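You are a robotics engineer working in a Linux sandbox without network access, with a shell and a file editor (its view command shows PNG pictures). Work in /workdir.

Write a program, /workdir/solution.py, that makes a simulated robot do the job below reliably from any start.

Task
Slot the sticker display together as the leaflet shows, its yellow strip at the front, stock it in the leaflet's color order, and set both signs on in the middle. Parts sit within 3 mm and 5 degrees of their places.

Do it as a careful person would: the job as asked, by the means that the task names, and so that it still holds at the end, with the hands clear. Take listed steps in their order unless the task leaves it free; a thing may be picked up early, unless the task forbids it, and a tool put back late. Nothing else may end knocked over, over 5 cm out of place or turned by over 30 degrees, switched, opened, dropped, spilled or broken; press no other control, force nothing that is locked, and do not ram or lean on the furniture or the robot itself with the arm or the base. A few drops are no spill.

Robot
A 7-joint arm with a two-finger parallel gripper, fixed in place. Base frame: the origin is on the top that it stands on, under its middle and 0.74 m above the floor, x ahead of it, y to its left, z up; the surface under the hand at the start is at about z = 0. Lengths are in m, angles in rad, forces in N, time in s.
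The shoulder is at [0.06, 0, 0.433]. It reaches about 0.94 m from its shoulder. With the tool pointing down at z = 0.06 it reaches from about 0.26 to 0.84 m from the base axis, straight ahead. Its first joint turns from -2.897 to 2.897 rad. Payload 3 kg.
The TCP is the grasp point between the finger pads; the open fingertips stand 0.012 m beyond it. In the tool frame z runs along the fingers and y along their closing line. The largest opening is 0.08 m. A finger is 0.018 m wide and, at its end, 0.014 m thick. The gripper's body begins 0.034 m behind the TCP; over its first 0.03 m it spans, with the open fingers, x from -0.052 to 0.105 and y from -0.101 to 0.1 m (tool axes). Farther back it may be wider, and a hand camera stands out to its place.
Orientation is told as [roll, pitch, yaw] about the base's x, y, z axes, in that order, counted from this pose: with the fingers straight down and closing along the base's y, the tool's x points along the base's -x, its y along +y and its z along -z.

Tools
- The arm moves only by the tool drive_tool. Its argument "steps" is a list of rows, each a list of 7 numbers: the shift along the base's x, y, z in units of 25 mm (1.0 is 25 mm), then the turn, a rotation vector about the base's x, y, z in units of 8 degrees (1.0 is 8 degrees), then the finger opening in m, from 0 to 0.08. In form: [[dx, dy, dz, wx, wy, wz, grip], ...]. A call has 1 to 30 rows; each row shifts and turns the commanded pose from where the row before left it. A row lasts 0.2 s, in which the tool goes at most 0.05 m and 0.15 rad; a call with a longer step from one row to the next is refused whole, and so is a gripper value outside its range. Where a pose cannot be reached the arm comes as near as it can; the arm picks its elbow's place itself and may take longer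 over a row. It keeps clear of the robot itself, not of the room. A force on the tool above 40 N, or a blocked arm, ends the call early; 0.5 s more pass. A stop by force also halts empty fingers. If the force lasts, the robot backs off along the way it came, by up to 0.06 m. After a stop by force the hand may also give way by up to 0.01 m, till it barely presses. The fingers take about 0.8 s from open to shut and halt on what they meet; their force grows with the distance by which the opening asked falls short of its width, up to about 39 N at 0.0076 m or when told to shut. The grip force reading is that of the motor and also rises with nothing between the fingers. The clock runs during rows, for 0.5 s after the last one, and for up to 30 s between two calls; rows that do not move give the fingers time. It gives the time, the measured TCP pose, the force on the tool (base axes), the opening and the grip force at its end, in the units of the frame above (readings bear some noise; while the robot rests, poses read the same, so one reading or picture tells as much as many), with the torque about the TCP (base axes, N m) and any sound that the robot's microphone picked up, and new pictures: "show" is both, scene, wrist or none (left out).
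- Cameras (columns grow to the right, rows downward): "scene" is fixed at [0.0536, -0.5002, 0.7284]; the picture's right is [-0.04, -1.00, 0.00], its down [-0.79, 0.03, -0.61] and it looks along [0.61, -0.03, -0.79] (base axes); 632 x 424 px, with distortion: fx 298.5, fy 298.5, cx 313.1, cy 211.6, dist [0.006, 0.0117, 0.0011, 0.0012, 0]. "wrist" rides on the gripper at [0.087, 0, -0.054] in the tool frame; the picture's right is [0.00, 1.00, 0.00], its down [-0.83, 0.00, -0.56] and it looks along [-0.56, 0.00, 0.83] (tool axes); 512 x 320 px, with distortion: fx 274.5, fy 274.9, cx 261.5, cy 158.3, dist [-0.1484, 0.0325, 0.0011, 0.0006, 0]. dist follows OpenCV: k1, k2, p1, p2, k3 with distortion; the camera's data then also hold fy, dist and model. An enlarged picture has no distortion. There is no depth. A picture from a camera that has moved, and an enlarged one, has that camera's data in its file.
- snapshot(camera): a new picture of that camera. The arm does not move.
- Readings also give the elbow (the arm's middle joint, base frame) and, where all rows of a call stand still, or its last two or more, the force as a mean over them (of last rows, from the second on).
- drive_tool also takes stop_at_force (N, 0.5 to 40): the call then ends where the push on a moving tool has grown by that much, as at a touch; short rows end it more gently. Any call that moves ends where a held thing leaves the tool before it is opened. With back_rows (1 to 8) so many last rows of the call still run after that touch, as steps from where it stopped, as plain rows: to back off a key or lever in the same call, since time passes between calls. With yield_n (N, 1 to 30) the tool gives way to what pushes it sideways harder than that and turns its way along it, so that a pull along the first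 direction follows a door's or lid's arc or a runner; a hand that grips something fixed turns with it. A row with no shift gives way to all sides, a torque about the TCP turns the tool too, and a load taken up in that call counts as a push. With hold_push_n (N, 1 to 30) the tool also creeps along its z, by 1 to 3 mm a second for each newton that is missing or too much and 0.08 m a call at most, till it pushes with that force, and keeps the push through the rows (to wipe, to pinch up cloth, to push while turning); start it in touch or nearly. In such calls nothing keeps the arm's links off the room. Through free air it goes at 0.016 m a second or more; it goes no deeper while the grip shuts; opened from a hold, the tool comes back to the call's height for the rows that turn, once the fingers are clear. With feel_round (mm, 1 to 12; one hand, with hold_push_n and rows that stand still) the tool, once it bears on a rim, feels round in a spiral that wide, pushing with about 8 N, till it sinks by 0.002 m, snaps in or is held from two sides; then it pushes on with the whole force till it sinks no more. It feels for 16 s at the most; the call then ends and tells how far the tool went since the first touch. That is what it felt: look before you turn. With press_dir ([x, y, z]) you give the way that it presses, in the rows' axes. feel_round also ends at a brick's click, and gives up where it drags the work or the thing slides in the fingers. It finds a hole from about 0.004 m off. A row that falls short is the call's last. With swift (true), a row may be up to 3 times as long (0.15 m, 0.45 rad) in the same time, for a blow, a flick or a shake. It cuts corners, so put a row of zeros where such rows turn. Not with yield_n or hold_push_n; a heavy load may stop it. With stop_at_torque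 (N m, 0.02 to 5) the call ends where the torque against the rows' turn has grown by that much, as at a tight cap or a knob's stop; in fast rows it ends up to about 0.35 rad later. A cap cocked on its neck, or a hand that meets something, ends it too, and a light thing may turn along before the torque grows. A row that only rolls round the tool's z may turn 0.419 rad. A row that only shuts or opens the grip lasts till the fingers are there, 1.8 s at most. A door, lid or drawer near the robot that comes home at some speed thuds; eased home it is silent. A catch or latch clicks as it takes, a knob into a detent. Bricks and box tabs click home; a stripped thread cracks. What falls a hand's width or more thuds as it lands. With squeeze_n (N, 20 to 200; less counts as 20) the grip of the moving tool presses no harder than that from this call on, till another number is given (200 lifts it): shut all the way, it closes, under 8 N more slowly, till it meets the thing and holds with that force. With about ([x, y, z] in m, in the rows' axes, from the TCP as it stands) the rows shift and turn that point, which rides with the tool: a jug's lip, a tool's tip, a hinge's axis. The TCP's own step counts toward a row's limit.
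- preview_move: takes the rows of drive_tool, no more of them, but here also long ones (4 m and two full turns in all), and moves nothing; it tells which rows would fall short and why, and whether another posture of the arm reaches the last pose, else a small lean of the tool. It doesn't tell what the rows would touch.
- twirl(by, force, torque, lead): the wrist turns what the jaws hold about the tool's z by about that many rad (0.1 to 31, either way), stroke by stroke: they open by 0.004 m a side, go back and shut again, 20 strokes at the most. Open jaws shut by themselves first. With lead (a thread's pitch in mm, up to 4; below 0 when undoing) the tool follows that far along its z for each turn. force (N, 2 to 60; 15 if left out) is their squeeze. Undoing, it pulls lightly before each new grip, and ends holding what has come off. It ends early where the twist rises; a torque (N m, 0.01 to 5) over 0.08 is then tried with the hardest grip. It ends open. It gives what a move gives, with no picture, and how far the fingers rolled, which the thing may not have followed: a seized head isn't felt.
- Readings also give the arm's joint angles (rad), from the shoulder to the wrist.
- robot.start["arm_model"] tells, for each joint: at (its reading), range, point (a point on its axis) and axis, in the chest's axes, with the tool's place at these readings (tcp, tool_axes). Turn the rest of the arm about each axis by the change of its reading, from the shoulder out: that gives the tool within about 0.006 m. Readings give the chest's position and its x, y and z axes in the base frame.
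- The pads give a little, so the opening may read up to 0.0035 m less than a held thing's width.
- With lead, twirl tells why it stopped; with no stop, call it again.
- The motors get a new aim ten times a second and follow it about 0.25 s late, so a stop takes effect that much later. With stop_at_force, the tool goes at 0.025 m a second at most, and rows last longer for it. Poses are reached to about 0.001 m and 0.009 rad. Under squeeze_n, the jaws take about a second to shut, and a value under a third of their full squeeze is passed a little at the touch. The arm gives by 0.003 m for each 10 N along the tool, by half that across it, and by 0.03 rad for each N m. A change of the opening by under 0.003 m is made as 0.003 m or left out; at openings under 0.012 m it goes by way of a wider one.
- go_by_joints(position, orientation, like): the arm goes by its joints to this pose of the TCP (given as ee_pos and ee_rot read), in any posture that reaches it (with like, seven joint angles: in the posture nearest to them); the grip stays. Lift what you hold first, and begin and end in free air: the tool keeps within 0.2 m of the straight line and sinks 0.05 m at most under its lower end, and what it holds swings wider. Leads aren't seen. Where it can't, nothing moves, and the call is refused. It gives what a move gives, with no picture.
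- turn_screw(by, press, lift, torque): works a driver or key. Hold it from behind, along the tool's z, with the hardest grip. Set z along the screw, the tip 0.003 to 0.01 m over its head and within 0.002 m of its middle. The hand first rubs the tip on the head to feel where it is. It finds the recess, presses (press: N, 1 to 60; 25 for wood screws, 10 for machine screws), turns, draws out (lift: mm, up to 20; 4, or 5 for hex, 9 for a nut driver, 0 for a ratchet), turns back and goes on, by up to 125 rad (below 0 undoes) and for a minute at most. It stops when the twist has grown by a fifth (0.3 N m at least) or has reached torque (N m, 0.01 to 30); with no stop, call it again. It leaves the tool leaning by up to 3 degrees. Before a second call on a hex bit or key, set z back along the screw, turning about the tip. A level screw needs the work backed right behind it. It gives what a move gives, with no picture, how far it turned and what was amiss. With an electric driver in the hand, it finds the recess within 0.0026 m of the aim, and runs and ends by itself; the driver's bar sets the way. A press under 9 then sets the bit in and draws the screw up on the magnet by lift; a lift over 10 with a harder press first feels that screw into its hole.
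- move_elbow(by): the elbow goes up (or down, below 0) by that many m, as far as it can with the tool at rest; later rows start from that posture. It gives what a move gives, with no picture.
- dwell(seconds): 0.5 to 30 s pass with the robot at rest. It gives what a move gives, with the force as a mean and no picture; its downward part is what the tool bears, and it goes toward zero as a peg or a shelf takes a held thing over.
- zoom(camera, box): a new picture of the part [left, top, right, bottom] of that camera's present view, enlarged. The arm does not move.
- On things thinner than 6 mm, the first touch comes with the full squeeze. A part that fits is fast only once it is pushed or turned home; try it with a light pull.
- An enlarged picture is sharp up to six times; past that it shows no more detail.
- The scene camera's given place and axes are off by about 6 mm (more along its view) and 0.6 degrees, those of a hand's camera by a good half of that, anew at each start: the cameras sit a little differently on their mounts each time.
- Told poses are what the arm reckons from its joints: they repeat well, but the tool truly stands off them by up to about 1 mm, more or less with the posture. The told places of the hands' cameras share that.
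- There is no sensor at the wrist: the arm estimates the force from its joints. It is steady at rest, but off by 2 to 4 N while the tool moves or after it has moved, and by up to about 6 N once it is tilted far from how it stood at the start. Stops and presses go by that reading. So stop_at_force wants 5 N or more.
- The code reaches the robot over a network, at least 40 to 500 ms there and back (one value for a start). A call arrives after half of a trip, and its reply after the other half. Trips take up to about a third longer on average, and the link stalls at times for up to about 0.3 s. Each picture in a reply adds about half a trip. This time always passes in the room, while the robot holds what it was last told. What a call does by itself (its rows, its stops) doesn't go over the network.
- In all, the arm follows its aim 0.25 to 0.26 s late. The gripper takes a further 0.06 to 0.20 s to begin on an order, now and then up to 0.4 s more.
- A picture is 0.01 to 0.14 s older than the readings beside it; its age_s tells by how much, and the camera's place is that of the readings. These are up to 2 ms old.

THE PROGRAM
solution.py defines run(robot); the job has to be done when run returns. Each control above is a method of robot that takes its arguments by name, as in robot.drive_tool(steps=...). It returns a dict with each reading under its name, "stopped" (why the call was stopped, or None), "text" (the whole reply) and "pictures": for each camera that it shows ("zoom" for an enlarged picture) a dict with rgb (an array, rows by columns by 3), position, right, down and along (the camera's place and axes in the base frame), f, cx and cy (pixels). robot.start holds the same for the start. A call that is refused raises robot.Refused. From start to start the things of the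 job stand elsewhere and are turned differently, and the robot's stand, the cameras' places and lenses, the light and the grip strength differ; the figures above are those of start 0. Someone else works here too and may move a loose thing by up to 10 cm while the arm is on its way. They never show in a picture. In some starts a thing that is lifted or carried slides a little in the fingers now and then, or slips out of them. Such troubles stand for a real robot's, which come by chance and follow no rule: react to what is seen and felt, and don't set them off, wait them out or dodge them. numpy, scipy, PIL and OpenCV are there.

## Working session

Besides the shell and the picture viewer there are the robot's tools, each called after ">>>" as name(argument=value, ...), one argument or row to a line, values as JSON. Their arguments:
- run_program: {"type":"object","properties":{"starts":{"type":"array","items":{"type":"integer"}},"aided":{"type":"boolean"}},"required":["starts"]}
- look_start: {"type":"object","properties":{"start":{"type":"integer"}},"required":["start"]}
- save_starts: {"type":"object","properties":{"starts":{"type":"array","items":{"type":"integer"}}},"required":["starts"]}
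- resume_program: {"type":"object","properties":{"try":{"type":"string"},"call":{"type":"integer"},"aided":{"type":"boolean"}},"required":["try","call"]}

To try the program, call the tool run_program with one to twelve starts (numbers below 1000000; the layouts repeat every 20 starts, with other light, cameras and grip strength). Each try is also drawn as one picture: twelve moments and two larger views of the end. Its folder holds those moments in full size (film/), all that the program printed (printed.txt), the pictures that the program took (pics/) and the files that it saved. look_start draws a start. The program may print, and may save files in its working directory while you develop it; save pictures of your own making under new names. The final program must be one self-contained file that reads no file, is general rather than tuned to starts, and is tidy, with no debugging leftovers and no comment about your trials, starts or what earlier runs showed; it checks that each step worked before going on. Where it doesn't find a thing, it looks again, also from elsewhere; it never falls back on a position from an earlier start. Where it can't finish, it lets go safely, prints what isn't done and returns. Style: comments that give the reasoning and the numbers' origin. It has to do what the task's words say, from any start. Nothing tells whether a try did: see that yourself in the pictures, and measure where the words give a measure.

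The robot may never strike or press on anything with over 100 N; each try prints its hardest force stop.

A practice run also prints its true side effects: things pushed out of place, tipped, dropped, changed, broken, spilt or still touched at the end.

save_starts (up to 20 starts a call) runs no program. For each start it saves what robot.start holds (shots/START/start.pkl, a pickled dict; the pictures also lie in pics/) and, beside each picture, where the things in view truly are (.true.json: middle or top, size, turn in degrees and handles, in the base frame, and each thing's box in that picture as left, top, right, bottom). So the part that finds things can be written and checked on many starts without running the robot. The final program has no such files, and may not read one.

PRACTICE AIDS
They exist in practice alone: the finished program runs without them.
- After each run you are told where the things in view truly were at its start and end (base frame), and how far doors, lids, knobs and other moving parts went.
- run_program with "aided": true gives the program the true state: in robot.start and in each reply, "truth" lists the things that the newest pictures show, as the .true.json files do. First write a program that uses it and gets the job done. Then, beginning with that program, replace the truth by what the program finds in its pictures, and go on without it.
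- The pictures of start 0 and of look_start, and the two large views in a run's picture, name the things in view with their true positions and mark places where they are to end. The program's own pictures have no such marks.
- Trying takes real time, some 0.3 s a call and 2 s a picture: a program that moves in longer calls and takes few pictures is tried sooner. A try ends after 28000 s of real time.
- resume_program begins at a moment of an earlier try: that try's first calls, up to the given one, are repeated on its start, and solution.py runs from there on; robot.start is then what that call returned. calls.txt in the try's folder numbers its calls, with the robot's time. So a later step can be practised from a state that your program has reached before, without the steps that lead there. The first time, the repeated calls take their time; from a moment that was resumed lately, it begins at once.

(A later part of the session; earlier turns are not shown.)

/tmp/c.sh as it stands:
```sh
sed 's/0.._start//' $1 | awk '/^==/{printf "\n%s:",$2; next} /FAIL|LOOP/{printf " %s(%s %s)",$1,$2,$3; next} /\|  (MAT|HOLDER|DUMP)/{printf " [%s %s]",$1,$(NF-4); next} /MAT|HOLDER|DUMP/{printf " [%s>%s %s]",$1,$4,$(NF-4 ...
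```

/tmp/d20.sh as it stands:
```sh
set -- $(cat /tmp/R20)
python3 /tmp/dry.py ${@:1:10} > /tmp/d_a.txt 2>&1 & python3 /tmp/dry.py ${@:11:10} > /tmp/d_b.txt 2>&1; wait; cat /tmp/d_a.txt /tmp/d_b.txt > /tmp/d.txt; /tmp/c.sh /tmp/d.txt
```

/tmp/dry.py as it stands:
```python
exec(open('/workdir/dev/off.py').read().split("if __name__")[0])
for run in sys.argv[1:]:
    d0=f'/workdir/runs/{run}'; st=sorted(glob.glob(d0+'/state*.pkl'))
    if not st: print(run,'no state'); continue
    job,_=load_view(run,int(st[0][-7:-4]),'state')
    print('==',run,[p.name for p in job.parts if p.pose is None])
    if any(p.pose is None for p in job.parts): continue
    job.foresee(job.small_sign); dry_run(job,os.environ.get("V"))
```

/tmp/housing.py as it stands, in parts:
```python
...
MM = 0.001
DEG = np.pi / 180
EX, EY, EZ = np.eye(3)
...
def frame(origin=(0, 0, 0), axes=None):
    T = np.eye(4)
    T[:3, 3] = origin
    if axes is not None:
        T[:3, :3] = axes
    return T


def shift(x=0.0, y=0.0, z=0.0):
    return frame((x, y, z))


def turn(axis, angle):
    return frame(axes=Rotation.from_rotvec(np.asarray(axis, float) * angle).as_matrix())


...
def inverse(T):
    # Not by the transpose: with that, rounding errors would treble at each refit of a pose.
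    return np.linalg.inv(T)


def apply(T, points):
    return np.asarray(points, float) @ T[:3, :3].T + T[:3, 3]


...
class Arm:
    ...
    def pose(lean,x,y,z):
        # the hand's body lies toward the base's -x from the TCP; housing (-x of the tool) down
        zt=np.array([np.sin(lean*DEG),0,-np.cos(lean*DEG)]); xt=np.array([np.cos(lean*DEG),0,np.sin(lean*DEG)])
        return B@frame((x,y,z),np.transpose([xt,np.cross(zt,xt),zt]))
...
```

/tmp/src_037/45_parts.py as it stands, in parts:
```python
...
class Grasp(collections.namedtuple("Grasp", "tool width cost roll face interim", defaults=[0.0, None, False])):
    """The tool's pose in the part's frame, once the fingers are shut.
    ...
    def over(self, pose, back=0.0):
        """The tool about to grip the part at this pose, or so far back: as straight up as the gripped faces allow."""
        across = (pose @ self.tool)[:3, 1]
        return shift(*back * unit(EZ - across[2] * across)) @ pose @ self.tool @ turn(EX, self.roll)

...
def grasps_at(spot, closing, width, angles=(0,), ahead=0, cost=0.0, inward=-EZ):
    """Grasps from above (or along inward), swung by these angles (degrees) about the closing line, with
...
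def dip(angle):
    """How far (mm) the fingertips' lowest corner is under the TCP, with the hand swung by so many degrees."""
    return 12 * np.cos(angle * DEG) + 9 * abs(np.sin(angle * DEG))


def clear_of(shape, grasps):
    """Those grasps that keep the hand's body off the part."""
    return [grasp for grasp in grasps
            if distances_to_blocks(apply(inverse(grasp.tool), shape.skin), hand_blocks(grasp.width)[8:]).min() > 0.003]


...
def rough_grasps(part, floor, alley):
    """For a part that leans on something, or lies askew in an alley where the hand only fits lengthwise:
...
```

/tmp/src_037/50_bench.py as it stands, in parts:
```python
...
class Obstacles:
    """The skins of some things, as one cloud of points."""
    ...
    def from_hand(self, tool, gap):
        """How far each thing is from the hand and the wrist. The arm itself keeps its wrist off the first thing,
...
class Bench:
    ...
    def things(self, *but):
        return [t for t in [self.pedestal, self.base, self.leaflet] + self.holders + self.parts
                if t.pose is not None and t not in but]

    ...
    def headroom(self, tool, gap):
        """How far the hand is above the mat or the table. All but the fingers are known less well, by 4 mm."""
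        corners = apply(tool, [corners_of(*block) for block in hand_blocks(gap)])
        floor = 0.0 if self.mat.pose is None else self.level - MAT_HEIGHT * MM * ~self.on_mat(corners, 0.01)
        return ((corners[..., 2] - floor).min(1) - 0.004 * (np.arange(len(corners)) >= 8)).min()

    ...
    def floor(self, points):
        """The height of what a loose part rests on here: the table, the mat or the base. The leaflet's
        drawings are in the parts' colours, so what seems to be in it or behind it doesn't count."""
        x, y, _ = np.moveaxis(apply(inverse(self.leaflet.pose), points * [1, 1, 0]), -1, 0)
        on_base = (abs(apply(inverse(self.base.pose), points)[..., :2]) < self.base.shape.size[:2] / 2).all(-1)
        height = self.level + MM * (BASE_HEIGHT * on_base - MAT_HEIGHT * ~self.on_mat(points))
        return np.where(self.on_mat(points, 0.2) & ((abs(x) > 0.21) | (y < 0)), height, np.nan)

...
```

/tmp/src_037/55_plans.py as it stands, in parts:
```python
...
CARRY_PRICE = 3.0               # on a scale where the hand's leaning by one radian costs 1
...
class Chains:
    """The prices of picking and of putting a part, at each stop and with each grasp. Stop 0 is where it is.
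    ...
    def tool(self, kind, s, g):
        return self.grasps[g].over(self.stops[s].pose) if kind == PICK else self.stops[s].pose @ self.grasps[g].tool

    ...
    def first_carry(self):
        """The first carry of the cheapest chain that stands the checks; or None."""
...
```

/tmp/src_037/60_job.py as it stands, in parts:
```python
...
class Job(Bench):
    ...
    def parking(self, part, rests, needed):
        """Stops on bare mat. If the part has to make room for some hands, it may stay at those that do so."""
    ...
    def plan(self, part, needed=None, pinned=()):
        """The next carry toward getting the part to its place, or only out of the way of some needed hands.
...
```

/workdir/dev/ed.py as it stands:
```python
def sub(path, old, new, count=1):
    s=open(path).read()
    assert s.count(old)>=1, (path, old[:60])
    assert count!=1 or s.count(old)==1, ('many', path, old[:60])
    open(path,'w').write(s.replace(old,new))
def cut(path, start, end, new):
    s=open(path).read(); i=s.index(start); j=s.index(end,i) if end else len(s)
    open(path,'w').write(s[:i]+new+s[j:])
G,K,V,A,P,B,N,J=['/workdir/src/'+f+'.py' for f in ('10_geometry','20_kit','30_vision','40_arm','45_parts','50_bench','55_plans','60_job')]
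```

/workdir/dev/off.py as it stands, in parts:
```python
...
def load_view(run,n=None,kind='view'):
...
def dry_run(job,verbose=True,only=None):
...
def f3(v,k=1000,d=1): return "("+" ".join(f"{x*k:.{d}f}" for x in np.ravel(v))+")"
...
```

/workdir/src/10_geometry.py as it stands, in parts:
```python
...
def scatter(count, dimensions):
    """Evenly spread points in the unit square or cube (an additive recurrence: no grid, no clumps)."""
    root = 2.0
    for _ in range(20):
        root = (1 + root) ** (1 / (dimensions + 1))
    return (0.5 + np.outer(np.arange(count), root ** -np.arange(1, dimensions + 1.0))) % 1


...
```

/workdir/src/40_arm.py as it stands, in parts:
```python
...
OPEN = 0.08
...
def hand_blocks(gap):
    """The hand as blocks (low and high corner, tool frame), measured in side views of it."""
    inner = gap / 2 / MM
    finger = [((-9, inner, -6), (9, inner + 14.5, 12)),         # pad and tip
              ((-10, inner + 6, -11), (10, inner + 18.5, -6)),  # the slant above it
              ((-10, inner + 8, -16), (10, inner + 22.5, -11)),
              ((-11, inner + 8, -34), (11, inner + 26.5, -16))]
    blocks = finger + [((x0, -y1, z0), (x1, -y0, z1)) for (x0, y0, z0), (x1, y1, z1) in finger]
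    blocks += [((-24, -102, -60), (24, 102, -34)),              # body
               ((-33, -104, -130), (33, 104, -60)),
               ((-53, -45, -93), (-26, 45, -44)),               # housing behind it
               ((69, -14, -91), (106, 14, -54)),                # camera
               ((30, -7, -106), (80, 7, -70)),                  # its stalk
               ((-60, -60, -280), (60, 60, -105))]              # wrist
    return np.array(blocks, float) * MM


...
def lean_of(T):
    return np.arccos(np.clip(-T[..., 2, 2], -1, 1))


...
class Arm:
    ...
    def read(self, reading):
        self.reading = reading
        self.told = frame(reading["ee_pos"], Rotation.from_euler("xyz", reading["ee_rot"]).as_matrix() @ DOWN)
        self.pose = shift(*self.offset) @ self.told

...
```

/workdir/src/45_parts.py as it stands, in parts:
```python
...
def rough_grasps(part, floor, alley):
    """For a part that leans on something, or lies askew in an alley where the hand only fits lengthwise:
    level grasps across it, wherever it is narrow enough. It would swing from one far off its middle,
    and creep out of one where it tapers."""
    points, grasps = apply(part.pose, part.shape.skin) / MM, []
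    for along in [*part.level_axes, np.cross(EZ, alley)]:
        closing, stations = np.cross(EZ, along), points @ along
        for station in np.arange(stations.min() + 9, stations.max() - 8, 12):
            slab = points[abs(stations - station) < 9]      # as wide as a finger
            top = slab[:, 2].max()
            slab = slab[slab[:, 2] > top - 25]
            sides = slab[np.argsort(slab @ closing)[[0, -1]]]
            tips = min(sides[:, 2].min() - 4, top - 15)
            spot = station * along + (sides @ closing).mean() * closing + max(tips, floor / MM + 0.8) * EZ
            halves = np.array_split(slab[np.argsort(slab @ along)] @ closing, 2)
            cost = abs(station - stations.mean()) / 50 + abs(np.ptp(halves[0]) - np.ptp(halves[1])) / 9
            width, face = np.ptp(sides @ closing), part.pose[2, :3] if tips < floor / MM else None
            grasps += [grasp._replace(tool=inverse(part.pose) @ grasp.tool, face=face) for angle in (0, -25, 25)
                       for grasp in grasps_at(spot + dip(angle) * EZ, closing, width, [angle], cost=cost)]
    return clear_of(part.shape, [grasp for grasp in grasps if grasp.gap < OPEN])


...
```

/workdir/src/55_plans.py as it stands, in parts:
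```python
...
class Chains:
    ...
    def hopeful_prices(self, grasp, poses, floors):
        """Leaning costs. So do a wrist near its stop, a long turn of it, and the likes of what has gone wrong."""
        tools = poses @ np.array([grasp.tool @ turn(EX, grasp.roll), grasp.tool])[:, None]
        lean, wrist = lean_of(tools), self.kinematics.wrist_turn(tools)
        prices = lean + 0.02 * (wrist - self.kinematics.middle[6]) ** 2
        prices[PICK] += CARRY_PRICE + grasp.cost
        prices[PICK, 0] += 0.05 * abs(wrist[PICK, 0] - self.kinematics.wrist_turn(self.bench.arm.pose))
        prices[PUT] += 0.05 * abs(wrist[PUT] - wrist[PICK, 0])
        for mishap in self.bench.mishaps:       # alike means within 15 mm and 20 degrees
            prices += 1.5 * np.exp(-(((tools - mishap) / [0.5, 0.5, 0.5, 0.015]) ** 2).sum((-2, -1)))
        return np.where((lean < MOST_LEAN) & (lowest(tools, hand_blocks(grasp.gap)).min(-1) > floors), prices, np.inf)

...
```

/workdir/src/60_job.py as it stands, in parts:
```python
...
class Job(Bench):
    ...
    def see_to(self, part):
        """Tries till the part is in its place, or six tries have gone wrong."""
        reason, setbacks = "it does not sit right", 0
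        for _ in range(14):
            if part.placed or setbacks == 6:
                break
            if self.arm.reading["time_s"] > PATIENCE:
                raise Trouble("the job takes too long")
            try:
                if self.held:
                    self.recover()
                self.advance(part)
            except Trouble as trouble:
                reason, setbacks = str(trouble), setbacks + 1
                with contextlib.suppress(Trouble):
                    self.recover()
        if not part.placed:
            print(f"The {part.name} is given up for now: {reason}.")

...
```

View /workdir/v/a.png

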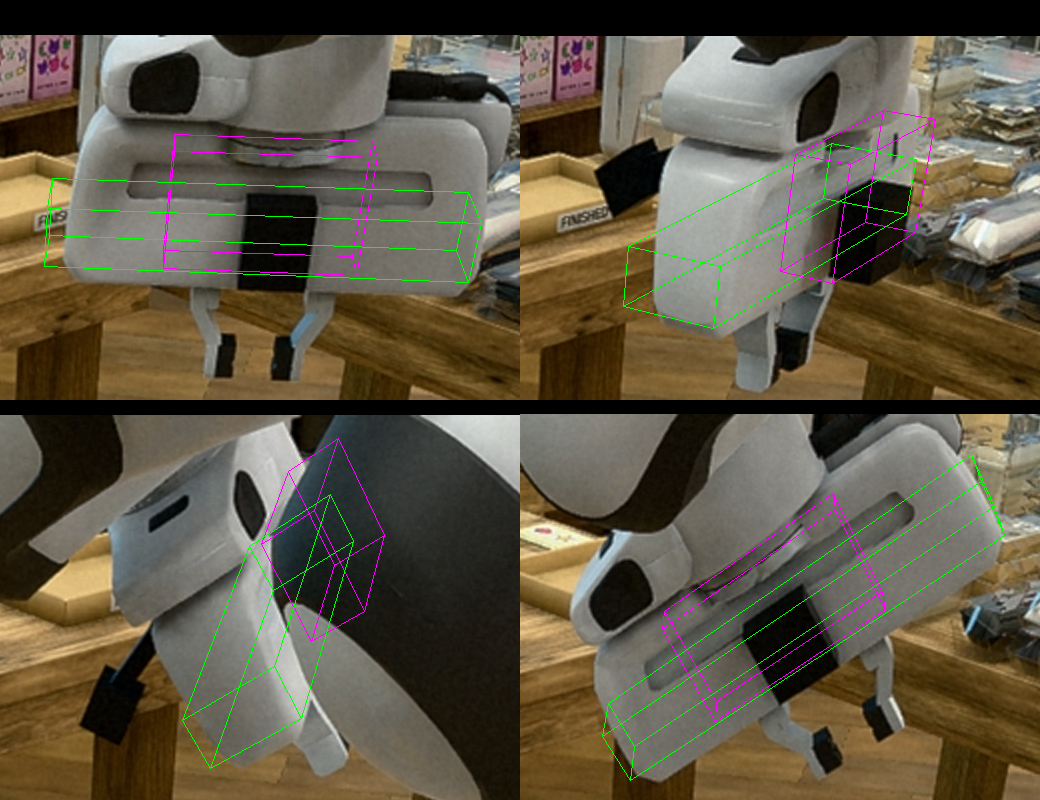

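```bash
cd /workdir && python3 - <<'E'
exec(open('/workdir/dev/ed.py').read())
sub(A,"((-53, -45, -93), (-26, 45, -44)),               # housing behind it","((-53, -17, -86), (-26, 17, -44)),               # housing behind it")
E
time bash /tmp/d20.sh | tail -30
```

```text
100: [low>high 0.75]
81: [small 1.00] (yellow 1.90) [teal 1.71] (green 1.53)
82: (high 3.26) [left>purple 1.34] [small>purple 0.69] [small 1.63] (teal 1.63)
83: [low>back 0.44] [left>small 1.43] (small 2.37) (pink 1.88)
84: [small>header 0.53] (small 1.95) [red>green 0.19] [red 1.86]
85: [low>back 0.77] (high 3.41)
86: [left>orange 0.39] [small>header 0.50] (teal 1.77)
87: (high 3.41) [left>blue 1.33] [left>small 1.14] [orange 2.21] [orange 2.02] [teal 1.50]
88: [right>small 1.51] [small 1.53] (teal 1.75)
89: [left>small 1.35] [orange 1.54] (teal 1.57)
90: [left>green 2.82] [left>small 1.94] [small 1.10] [teal 1.59] [teal 1.27] [teal 3.06] [pink 0.81]
91: [left>small 2.04] [red>purple 0.45] [red>header 1.05] [red 2.90] [red 1.36] [red 3.19]
92: [small>header 0.41] [small 1.59] [red 1.77]
93: [purple 1.95] [purple 2.88]
94: (high 3.51) [red 2.46] [teal 1.67]
95: (high 3.61) (yellow 1.67) [red 0.74] [teal 1.42]
96: [low>high 0.65] [small>green 1.20] [small 2.07] (teal 1.82) (brown 3.06)
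97: (high 3.01) [left>small 1.59] (brown 2.47) (pink 2.26)
98: [small 1.26] [teal 1.53] [purple 0.34]
99: [small 0.79] [orange 1.02] [green 0.35]
real	4m8.094s
user	6m41.081s
sys	0m2.735s
```

```bash
cd /workdir && cat /tmp/R20; grep -B1 -A6 "_start83\|_start87\|_start90\|_start91\|_start97" /tmp/d.txt | grep "==\|small" | cut -c1-200; echo; grep -A8 "_start83\|_start87\|_start90\|_start91\|_start97" /tmp/d_before.txt | grep "==\|small" | cut -c1-200
```

```text
026_start100 024_start81 024_start82 025_start83 024_start84 024_start85 024_start86 025_start87 025_start88 024_start89 026_start90 026_start91 025_start92 025_start93 026_start94 026_start95 026_start96 026_start97 025_start98 026_start99
== 025_start83 []
   left side | small sign MAT(-153 67 -18)[0. 0. 1.] (0 0 30) w 3 lean 20 20 roll 0 price 1.43 open 24 t 0.4
   small sign |   (0 0 31) w 36 lean 40 40 roll 0 price 2.37 open 43 t 0.4
== 024_start84 []
   small sign | header sign MAT(258 37 -18)[0. 0. 1.] (0 0 76) w 3 lean 0 0 roll 0 price 0.53 open 24 t 1.2
== 025_start87 []
   left side | small sign MAT(137 97 -18)[0. 0. 1.] (0 0 31) w 36 lean 20 20 roll 0 price 1.14 open 50 t 0.9
== 026_start90 []
   left side | small sign MAT(218 78 -17)[0. 0. 1.] (0 0 35) w 3 lean 0 0 roll 0 price 1.94 open 12 t 0.6
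   small sign |  MAT(-342 -13 -17)[0. 0. 1.] (0 0 30) w 3 lean 0 0 roll 0 price 1.10 open 16 t 3.1
== 026_start91 []
   left side | small sign MAT(-248 102 -18)[0. 0. 1.] (0 0 35) w 3 lean 0 0 roll 0 price 2.04 open 12 t 0.4
== 026_start97 []
   left side | small sign MAT(-132 -63 -18)[0. 0. 1.] (0 0 30) w 3 lean 20 20 roll 0 price 1.59 open 24 t 0.8
== 025_start98 []
   small sign |  MAT(-133 -73 -18)[0. 0. 1.] (0 0 30) w 3 lean 0 0 roll 0 price 1.26 open 17 t 2.6

== 025_start83 []
   small sign |  MAT(-142 -73 -18)[0. 0. 1.] (0 0 35) w 3 lean 0 0 roll 0 price 0.94 open 17 t 1.9
== 024_start84 []
   small sign | header sign MAT(258 37 -18)[0. 0. 1.] (0 0 76) w 3 lean 0 0 roll 0 price 0.53 open 24 t 1.0
   small sign |   (0 0 35) w 36 lean 20 20 roll 0 price 1.85 open 43 t 0.5
== 025_start87 []
   small sign |  MAT(-143 -63 -18)[0. 0. 1.] (0 0 35) w 3 lean 0 0 roll 0 price 1.50 open 12 t 1.6
== 025_start88 []
   small sign |  MAT(178 17 -19)[0. 0. 1.] (0 0 35) w 3 lean 0 0 roll 0 price 1.38 open 12 t 1.3
== 026_start90 []
   small sign | header sign MAT(248 88 -17)[0. 0. 1.] (0 0 76) w 3 lean 0 0 roll 0 price 0.13 open 24 t 0.9
== 026_start91 []
   small sign | header sign MAT(-218 82 -18)[0. 0. 1.] (20 0 76) w 3 lean 0 0 roll 0 price 1.00 open 24 t 1.2
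== 025_start92 []
   small sign | header sign MAT(222 47 -18)[0. 0. 1.] (0 0 76) w 3 lean 0 0 roll 0 price 0.41 open 24 t 3.0
   small sign |  MAT(-138 -53 -18)[0. 0. 1.] (0 0 35) w 3 lean 20 20 roll 0 price 1.59 open 21 t 1.6
== 026_start97 []
   small sign |  MAT(-142 -63 -18)[0. 0. 1.] (0 0 35) w 3 lean 0 0 roll 0 price 1.36 open 14 t 1.3
== 025_start98 []
   small sign |  MAT(206 38 -18)[0. 0. 1.] (0 0 35) w 3 lean 0 0 roll 0 price 0.75 open 21 t 1.2
```

```bash
cd /workdir && cat > /tmp/t192.py <<'E'
exec(open('/workdir/dev/off.py').read().split("if __name__")[0])
job,_=load_view('044_start192',96,'state')
part=job.by['right side']; part.in_doubt=False
def rough2(part,floor,alley,step=4,inset=-2,rolls=(0,),dirs=None):
    points, grasps = apply(part.pose, part.shape.skin) / MM, []
    for along in dirs:
        closing, stations = np.cross(EZ, along), points @ along
        for station in np.arange(stations.min() + inset, stations.max() - inset+1, step):
            slab = points[abs(stations - station) < 9]      # as wide as a finger
            top = slab[:, 2].max()
            slab = slab[slab[:, 2] > top - 25]
            sides = slab[np.argsort(slab @ closing)[[0, -1]]]
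            tips = min(sides[:, 2].min() - 4, top - 15)
            spot = station * along + (sides @ closing).mean() * closing + max(tips, floor / MM + 0.8) * EZ
            halves = np.array_split(slab[np.argsort(slab @ along)] @ closing, 2)
            cost = abs(station - stations.mean()) / 50 + abs(np.ptp(halves[0]) - np.ptp(halves[1])) / 9
            width, face = np.ptp(sides @ closing), part.pose[2, :3] if tips < floor / MM else None
            grasps += [grasp._replace(tool=inverse(part.pose) @ grasp.tool, face=face,roll=roll*DEG) for angle in (0, -25, 25) for roll in rolls
                       for grasp in grasps_at(spot + dip(angle) * EZ, closing, width, [angle], cost=cost)]
    return clear_of(part.shape, [grasp for grasp in grasps if grasp.gap < OPEN])
raised = shift(z=np.clip(part.bottom - job.level, 0, 0.015))
stops = [stop._replace(kind="dump", pose=raised @ stop.pose) for stop in job.parking(part, [frame(axes=part.pose[:3, :3])], [])]
al=job.base.pose[:3,0]
for name,kw in dict(ends=dict(dirs=[*part.level_axes]),rolls=dict(dirs=[*part.level_axes],inset=9,step=12,rolls=(-30,-20,20,30)),alld=dict(dirs=[apply(turn(EZ,a*DEG),al) for a in range(0,180,15)],inset=9,step=12)).items():
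    gs=rough2(part,job.floor(part.middle),al,**kw)
    t=time.time(); ch=Chains(job,part,gs,stops,[]); c=ch.first_carry()
    print(name,len(gs),c and (f3(c.grasp.tool[:3,3],d=0),'w %.0f cost %.2f roll %.0f price %.2f room %.1f lean %.0f'%(c.grasp.width*1000,c.grasp.cost,c.grasp.roll/DEG,c.price,c.room*1000,lean_of(c.grasp.over(part.pose))/DEG), f3(job.base.pose[:3,:3].T@c.grasp.over(part.pose)[:3,1],1,2)),'%.1f s'%(time.time()-t))
E
python3 /tmp/t192.py
```

```text
ends 148 None 0.7 s
rolls 160 ('(26 2 84)', 'w 47 cost 2.62 roll -20 price 7.46 room 6.3 lean 20', '(0.01 0.94 0.34)') 1.5 s
alld 258 None 1.2 s
```

```bash
cd /workdir && python3 - <<'E'
exec(open('/workdir/dev/ed.py').read())
sub(P,'''            grasps += [grasp._replace(tool=inverse(part.pose) @ grasp.tool, face=face) for angle in (0, -25, 25)
                       for grasp in grasps_at(spot + dip(angle) * EZ, closing, width, [angle], cost=cost)]
''','''            for angle, roll in ((0, 0), (-25, 0), (25, 0), (0, -20), (0, 20)):
                # Leaning aside lifts one fingertip, so both go deeper by that much.
                tcp = spot + (dip(angle) - width / 2 * abs(np.sin(roll * DEG))) * EZ
                grasps += [grasp._replace(tool=inverse(part.pose) @ grasp.tool, roll=roll * DEG, face=face)
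                           for grasp in grasps_at(tcp, closing, width, [angle], cost=cost + abs(roll) / 10)]
''')
sub(N,"prices += 1.5 * np.exp(","prices += CARRY_PRICE * np.exp(")
sub(J,'''or six tries have gone wrong."""''','''or ten tries have gone wrong."""''')
sub(J,'''        for _ in range(14):
            if part.placed or setbacks == 6:''','''        for _ in range(20):
            if part.placed or setbacks == 10:''')
E
cat > /tmp/t2.py <<'E'
exec(open('/workdir/dev/off.py').read().split("if __name__")[0])
job,_=load_view('044_start192',96,'state'); job.by['right side'].in_doubt=False; dry_run.__defaults__=(True,None)
c=job.plan(job.by['right side']); print(c and (f3(c.grasp.tool[:3,3],d=0),'w %.0f cost %.2f roll %.0f price %.2f room %.1f'%(c.grasp.width*1000,c.grasp.cost,c.grasp.roll/DEG,c.price,c.room*1000),c.stop.kind))
for n in (97,105):
    job,_=load_view('044_start189',n,'state'); job.mishaps=[]; print(n); dry_run(job,True,'low step'); dry_run(job,True,'high step')
E
python3 /tmp/t2.py
```

```text
None
97
   low step |  MAT(-344 80 -6)[0. 1. 0.] (0 9 12) w 24 lean 0 0 roll 0 price 1.42 open 42 t 7.5
   low step |  MAT(-334 9 53)[-1.  0.  0.] (-63 12 12) w 24 lean 45 45 roll 0 price 4.05 open 30 t 1.8
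   low step |   (-15 0 24) w 24 lean 50 40 roll 0 price 2.14 open 42 t 0.3
   high step |  MAT(201 -56 -6)[0. 1. 0.] (-25 9 24) w 48 lean 0 0 roll 0 price 1.59 open 61 t 3.4
   high step |  MAT(181 41 53)[-1.  0.  0.] (-25 12 24) w 48 lean 45 45 roll 0 price 2.91 open 65 t 1.0
   high step |   (0 0 48) w 24 lean 45 45 roll 0 price 1.82 open 42 t 0.2
105
   low step |  MAT(-344 80 -6)[0. 1. 0.] (0 9 12) w 24 lean 0 0 roll 0 price 1.57 open 42 t 8.0
   low step |  MAT(-334 9 53)[-1.  0.  0.] (-63 12 12) w 24 lean 45 45 roll 0 price 3.99 open 30 t 1.6
   low step |   (-15 0 24) w 24 lean 50 40 roll 0 price 2.18 open 42 t 0.3
   high step |  MAT(201 -56 -6)[0. 1. 0.] (-25 9 24) w 48 lean 0 0 roll 0 price 1.75 open 61 t 3.4
   high step |  MAT(181 41 53)[-1.  0.  0.] (-25 12 24) w 48 lean 45 45 roll 0 price 2.75 open 65 t 1.0
   high step |   (0 0 48) w 24 lean 45 45 roll 0 price 1.71 open 42 t 0.2
```

```bash
cd /workdir && python3 - <<'E'
exec(open('/workdir/dev/ed.py').read())
cut(P,'''            tips = min(sides[:, 2].min() - 4, top - 15)''','''    return clear_of(part.shape, [grasp for grasp in grasps if grasp.gap < OPEN])''','''            spot, width = station * along + (sides @ closing).mean() * closing, np.ptp(sides @ closing)
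            halves = np.array_split(slab[np.argsort(slab @ along)] @ closing, 2)
            cost = abs(station - stations.mean()) / 50 + abs(np.ptp(halves[0]) - np.ptp(halves[1])) / 9
            for angle, roll in ((0, 0), (-25, 0), (25, 0), (0, -20), (0, 20)):
                # Both fingertips go 4 mm past the widest point, though leaning aside lifts one of them.
                tips = min(sides[:, 2].min() - 4 - width / 2 * abs(np.sin(roll * DEG)), top - 15)
                tcp = spot + (max(tips, floor / MM + 0.8) + dip(angle)) * EZ
                grasps += [grasp._replace(tool=inverse(part.pose) @ grasp.tool, roll=roll * DEG,
                                          face=part.pose[2, :3] if tips < floor / MM else None)
                           for grasp in grasps_at(tcp, closing, width, [angle], cost=cost + abs(roll) / 10)]
''')
E
cat > /tmp/t2.py <<'E'
exec(open('/workdir/dev/off.py').read().split("if __name__")[0])
job,_=load_view('044_start192',96,'state'); part=job.by['right side']; part.in_doubt=False; dry_run.__defaults__=(True,None)
c=job.plan(job.by['right side']); print(c and (f3(c.grasp.tool[:3,3],d=0),'w %.0f cost %.2f roll %.0f price %.2f room %.1f'%(c.grasp.width*1000,c.grasp.cost,c.grasp.roll/DEG,c.price,c.room*1000),c.stop.kind))
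ob=Obstacles(job.things(part))
for g in rough_grasps(part,job.floor(part.middle),job.base.pose[:3,0]):
    T=g.over(part.pose); r=ob.from_hand(T,g.entry_gap)
    if g.roll and r.min()>-1 and np.sort(r)[1]>0.001 and r[2]>0: print(f3(apply(inverse(job.base.pose),T[:3,3]),d=0),'w %.0f roll %.0f cost %.1f'%(g.width*1000,g.roll/DEG,g.cost),ob.things[r.argmin()].name,'%.1f'%(r.min()*1000),'head %.1f'%(1000*job.headroom(T,g.entry_gap)))
E
python3 /tmp/t2.py
```

```text
None
(-71 112 -5) w 54 roll -20 cost 4.2 holder 0.0 head -15.5
(-71 112 -5) w 54 roll 20 cost 4.2 holder 0.0 head -15.5
(-70 124 -5) w 54 roll -20 cost 2.7 holder 0.0 head -15.5
(-70 124 -5) w 54 roll 20 cost 2.7 holder 0.0 head -15.5
(-16 166 5) w 47 roll -20 cost 4.6 base 2.6 head -4.3
(-16 166 5) w 47 roll 20 cost 4.6 base 2.6 head -4.3
(-71 112 -5) w 54 roll -20 cost 4.2 holder 0.0 head -15.5
(-71 112 -5) w 54 roll 20 cost 4.2 holder 0.0 head -15.5
(-70 124 -5) w 55 roll -20 cost 2.8 holder 0.0 head -15.8
(-70 124 -5) w 55 roll 20 cost 2.8 holder 0.0 head -15.8
```

```bash
cd /workdir && cp /tmp/src_037/45_parts.py src/45_parts.py && python3 - <<'E'
exec(open('/workdir/dev/ed.py').read())
sub(P,'''            grasps += [grasp._replace(tool=inverse(part.pose) @ grasp.tool, face=face) for angle in (0, -25, 25)
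                       for grasp in grasps_at(spot + dip(angle) * EZ, closing, width, [angle], cost=cost)]
''','''            for angle, roll in ((0, 0), (-25, 0), (25, 0), (0, -20), (0, 20)):
                grasps += [Grasp(inverse(part.pose) @ grasp.tool, grasp.width, cost + abs(roll) / 10, roll * DEG, face)
                           for grasp in grasps_at(spot + dip(angle) * EZ, closing, width, [angle])]
''')
E
python3 /tmp/t2.py | head -1; diff -r src /tmp/src_037; ./build.sh; cat dev/sum.sh; cat dev/after.sh
python3 - <<'E'
import json
per={}
for s in (312,332,301,304,307,309): per[str(s)]={"drops":{"side":2},"where":[0.03,0.25] if s in (312,332,301) else [0.1,0.8]}
for s in (303,305,306,308,314,316): per[str(s)]={"drops":{"step":2},"where":[0.05,0.8],"until":"left side"}
json.dump({"real":2400,"scene":0,"until":"front rail","per":per},open('/workdir/dev/cfg.json','w'))
E
```

```text
('(26 2 84)', 'w 47 cost 4.62 roll -20 price 9.46 room 6.3', 'dump')
diff -r src/40_arm.py /tmp/src_037/40_arm.py
26c26
<                ((-53, -17, -86), (-26, 17, -44)),               # housing behind it
---
>                ((-53, -45, -93), (-26, 45, -55)),               # housing behind it
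diff -r src/45_parts.py /tmp/src_037/45_parts.py
144,146c144,145
<             for angle, roll in ((0, 0), (-25, 0), (25, 0), (0, -20), (0, 20)):
<                 grasps += [Grasp(inverse(part.pose) @ grasp.tool, grasp.width, cost + abs(roll) / 10, roll * DEG, face)
<                            for grasp in grasps_at(spot + dip(angle) * EZ, closing, width, [angle])]
---
>             grasps += [grasp._replace(tool=inverse(part.pose) @ grasp.tool, face=face) for angle in (0, -25, 25)
>                        for grasp in grasps_at(spot + dip(angle) * EZ, closing, width, [angle], cost=cost)]
diff -r src/55_plans.py /tmp/src_037/55_plans.py
44c44
<             prices += CARRY_PRICE * np.exp(-(((tools - mishap) / [0.5, 0.5, 0.5, 0.015]) ** 2).sum((-2, -1)))
---
>             prices += 1.5 * np.exp(-(((tools - mishap) / [0.5, 0.5, 0.5, 0.015]) ** 2).sum((-2, -1)))
diff -r src/60_job.py /tmp/src_037/60_job.py
433c433
<         """Tries till the part is in its place, or ten tries have gone wrong."""
---
>         """Tries till the part is in its place, or six tries have gone wrong."""
435,436c435,436
<         for _ in range(20):
<             if part.placed or setbacks == 10:
---
>         for _ in range(14):
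>             if part.placed or setbacks == 6:
2602 solution.py
#!/bin/bash
# sum.sh PREFIX : one line per run, with the noteworthy events
for d in runs/$1*; do echo "$(basename $d): $(grep -c 'LOST' $d/log.txt) lost, $(grep -c 'BAD' $d/log.txt) bad, $(grep -c 'LEANT' $d/log.txt) leant, $(grep -c parked $d/log.txt) parked, $(grep -c STUDIED $d/log.txt) studied |" $(grep 'TROUBLE\|LOST\|STOP\|Error' $d/log.txt | sed 's/^\[ *\([0-9]*\) *[0-9]*s\] */\1 /; s/TROUBLE in [a-z_]* : //' | cut -c1-45 | head -${2:-8} | tr '\n' ';'); done
#!/bin/bash
# after.sh RUN lines [pattern] : log from the first loss on
grep -A400 -m1 "${3:-LOST\|DROPPED}" runs/$1/log.txt | grep -v "held merit\|last look\|unwound\|RECOVER\|  display True\|  display False share 0.[6-9]\|LOST\|slipped out\|inspect.* ok 2\| real [0-9]* cpu\|  seek.*False\|  track.*True" | sed 's/ | time_s.*//; s/ off (.*//; s/ roll 0//; s/ tilt / /' | cut -c1-150 | head -${2:-30}
```

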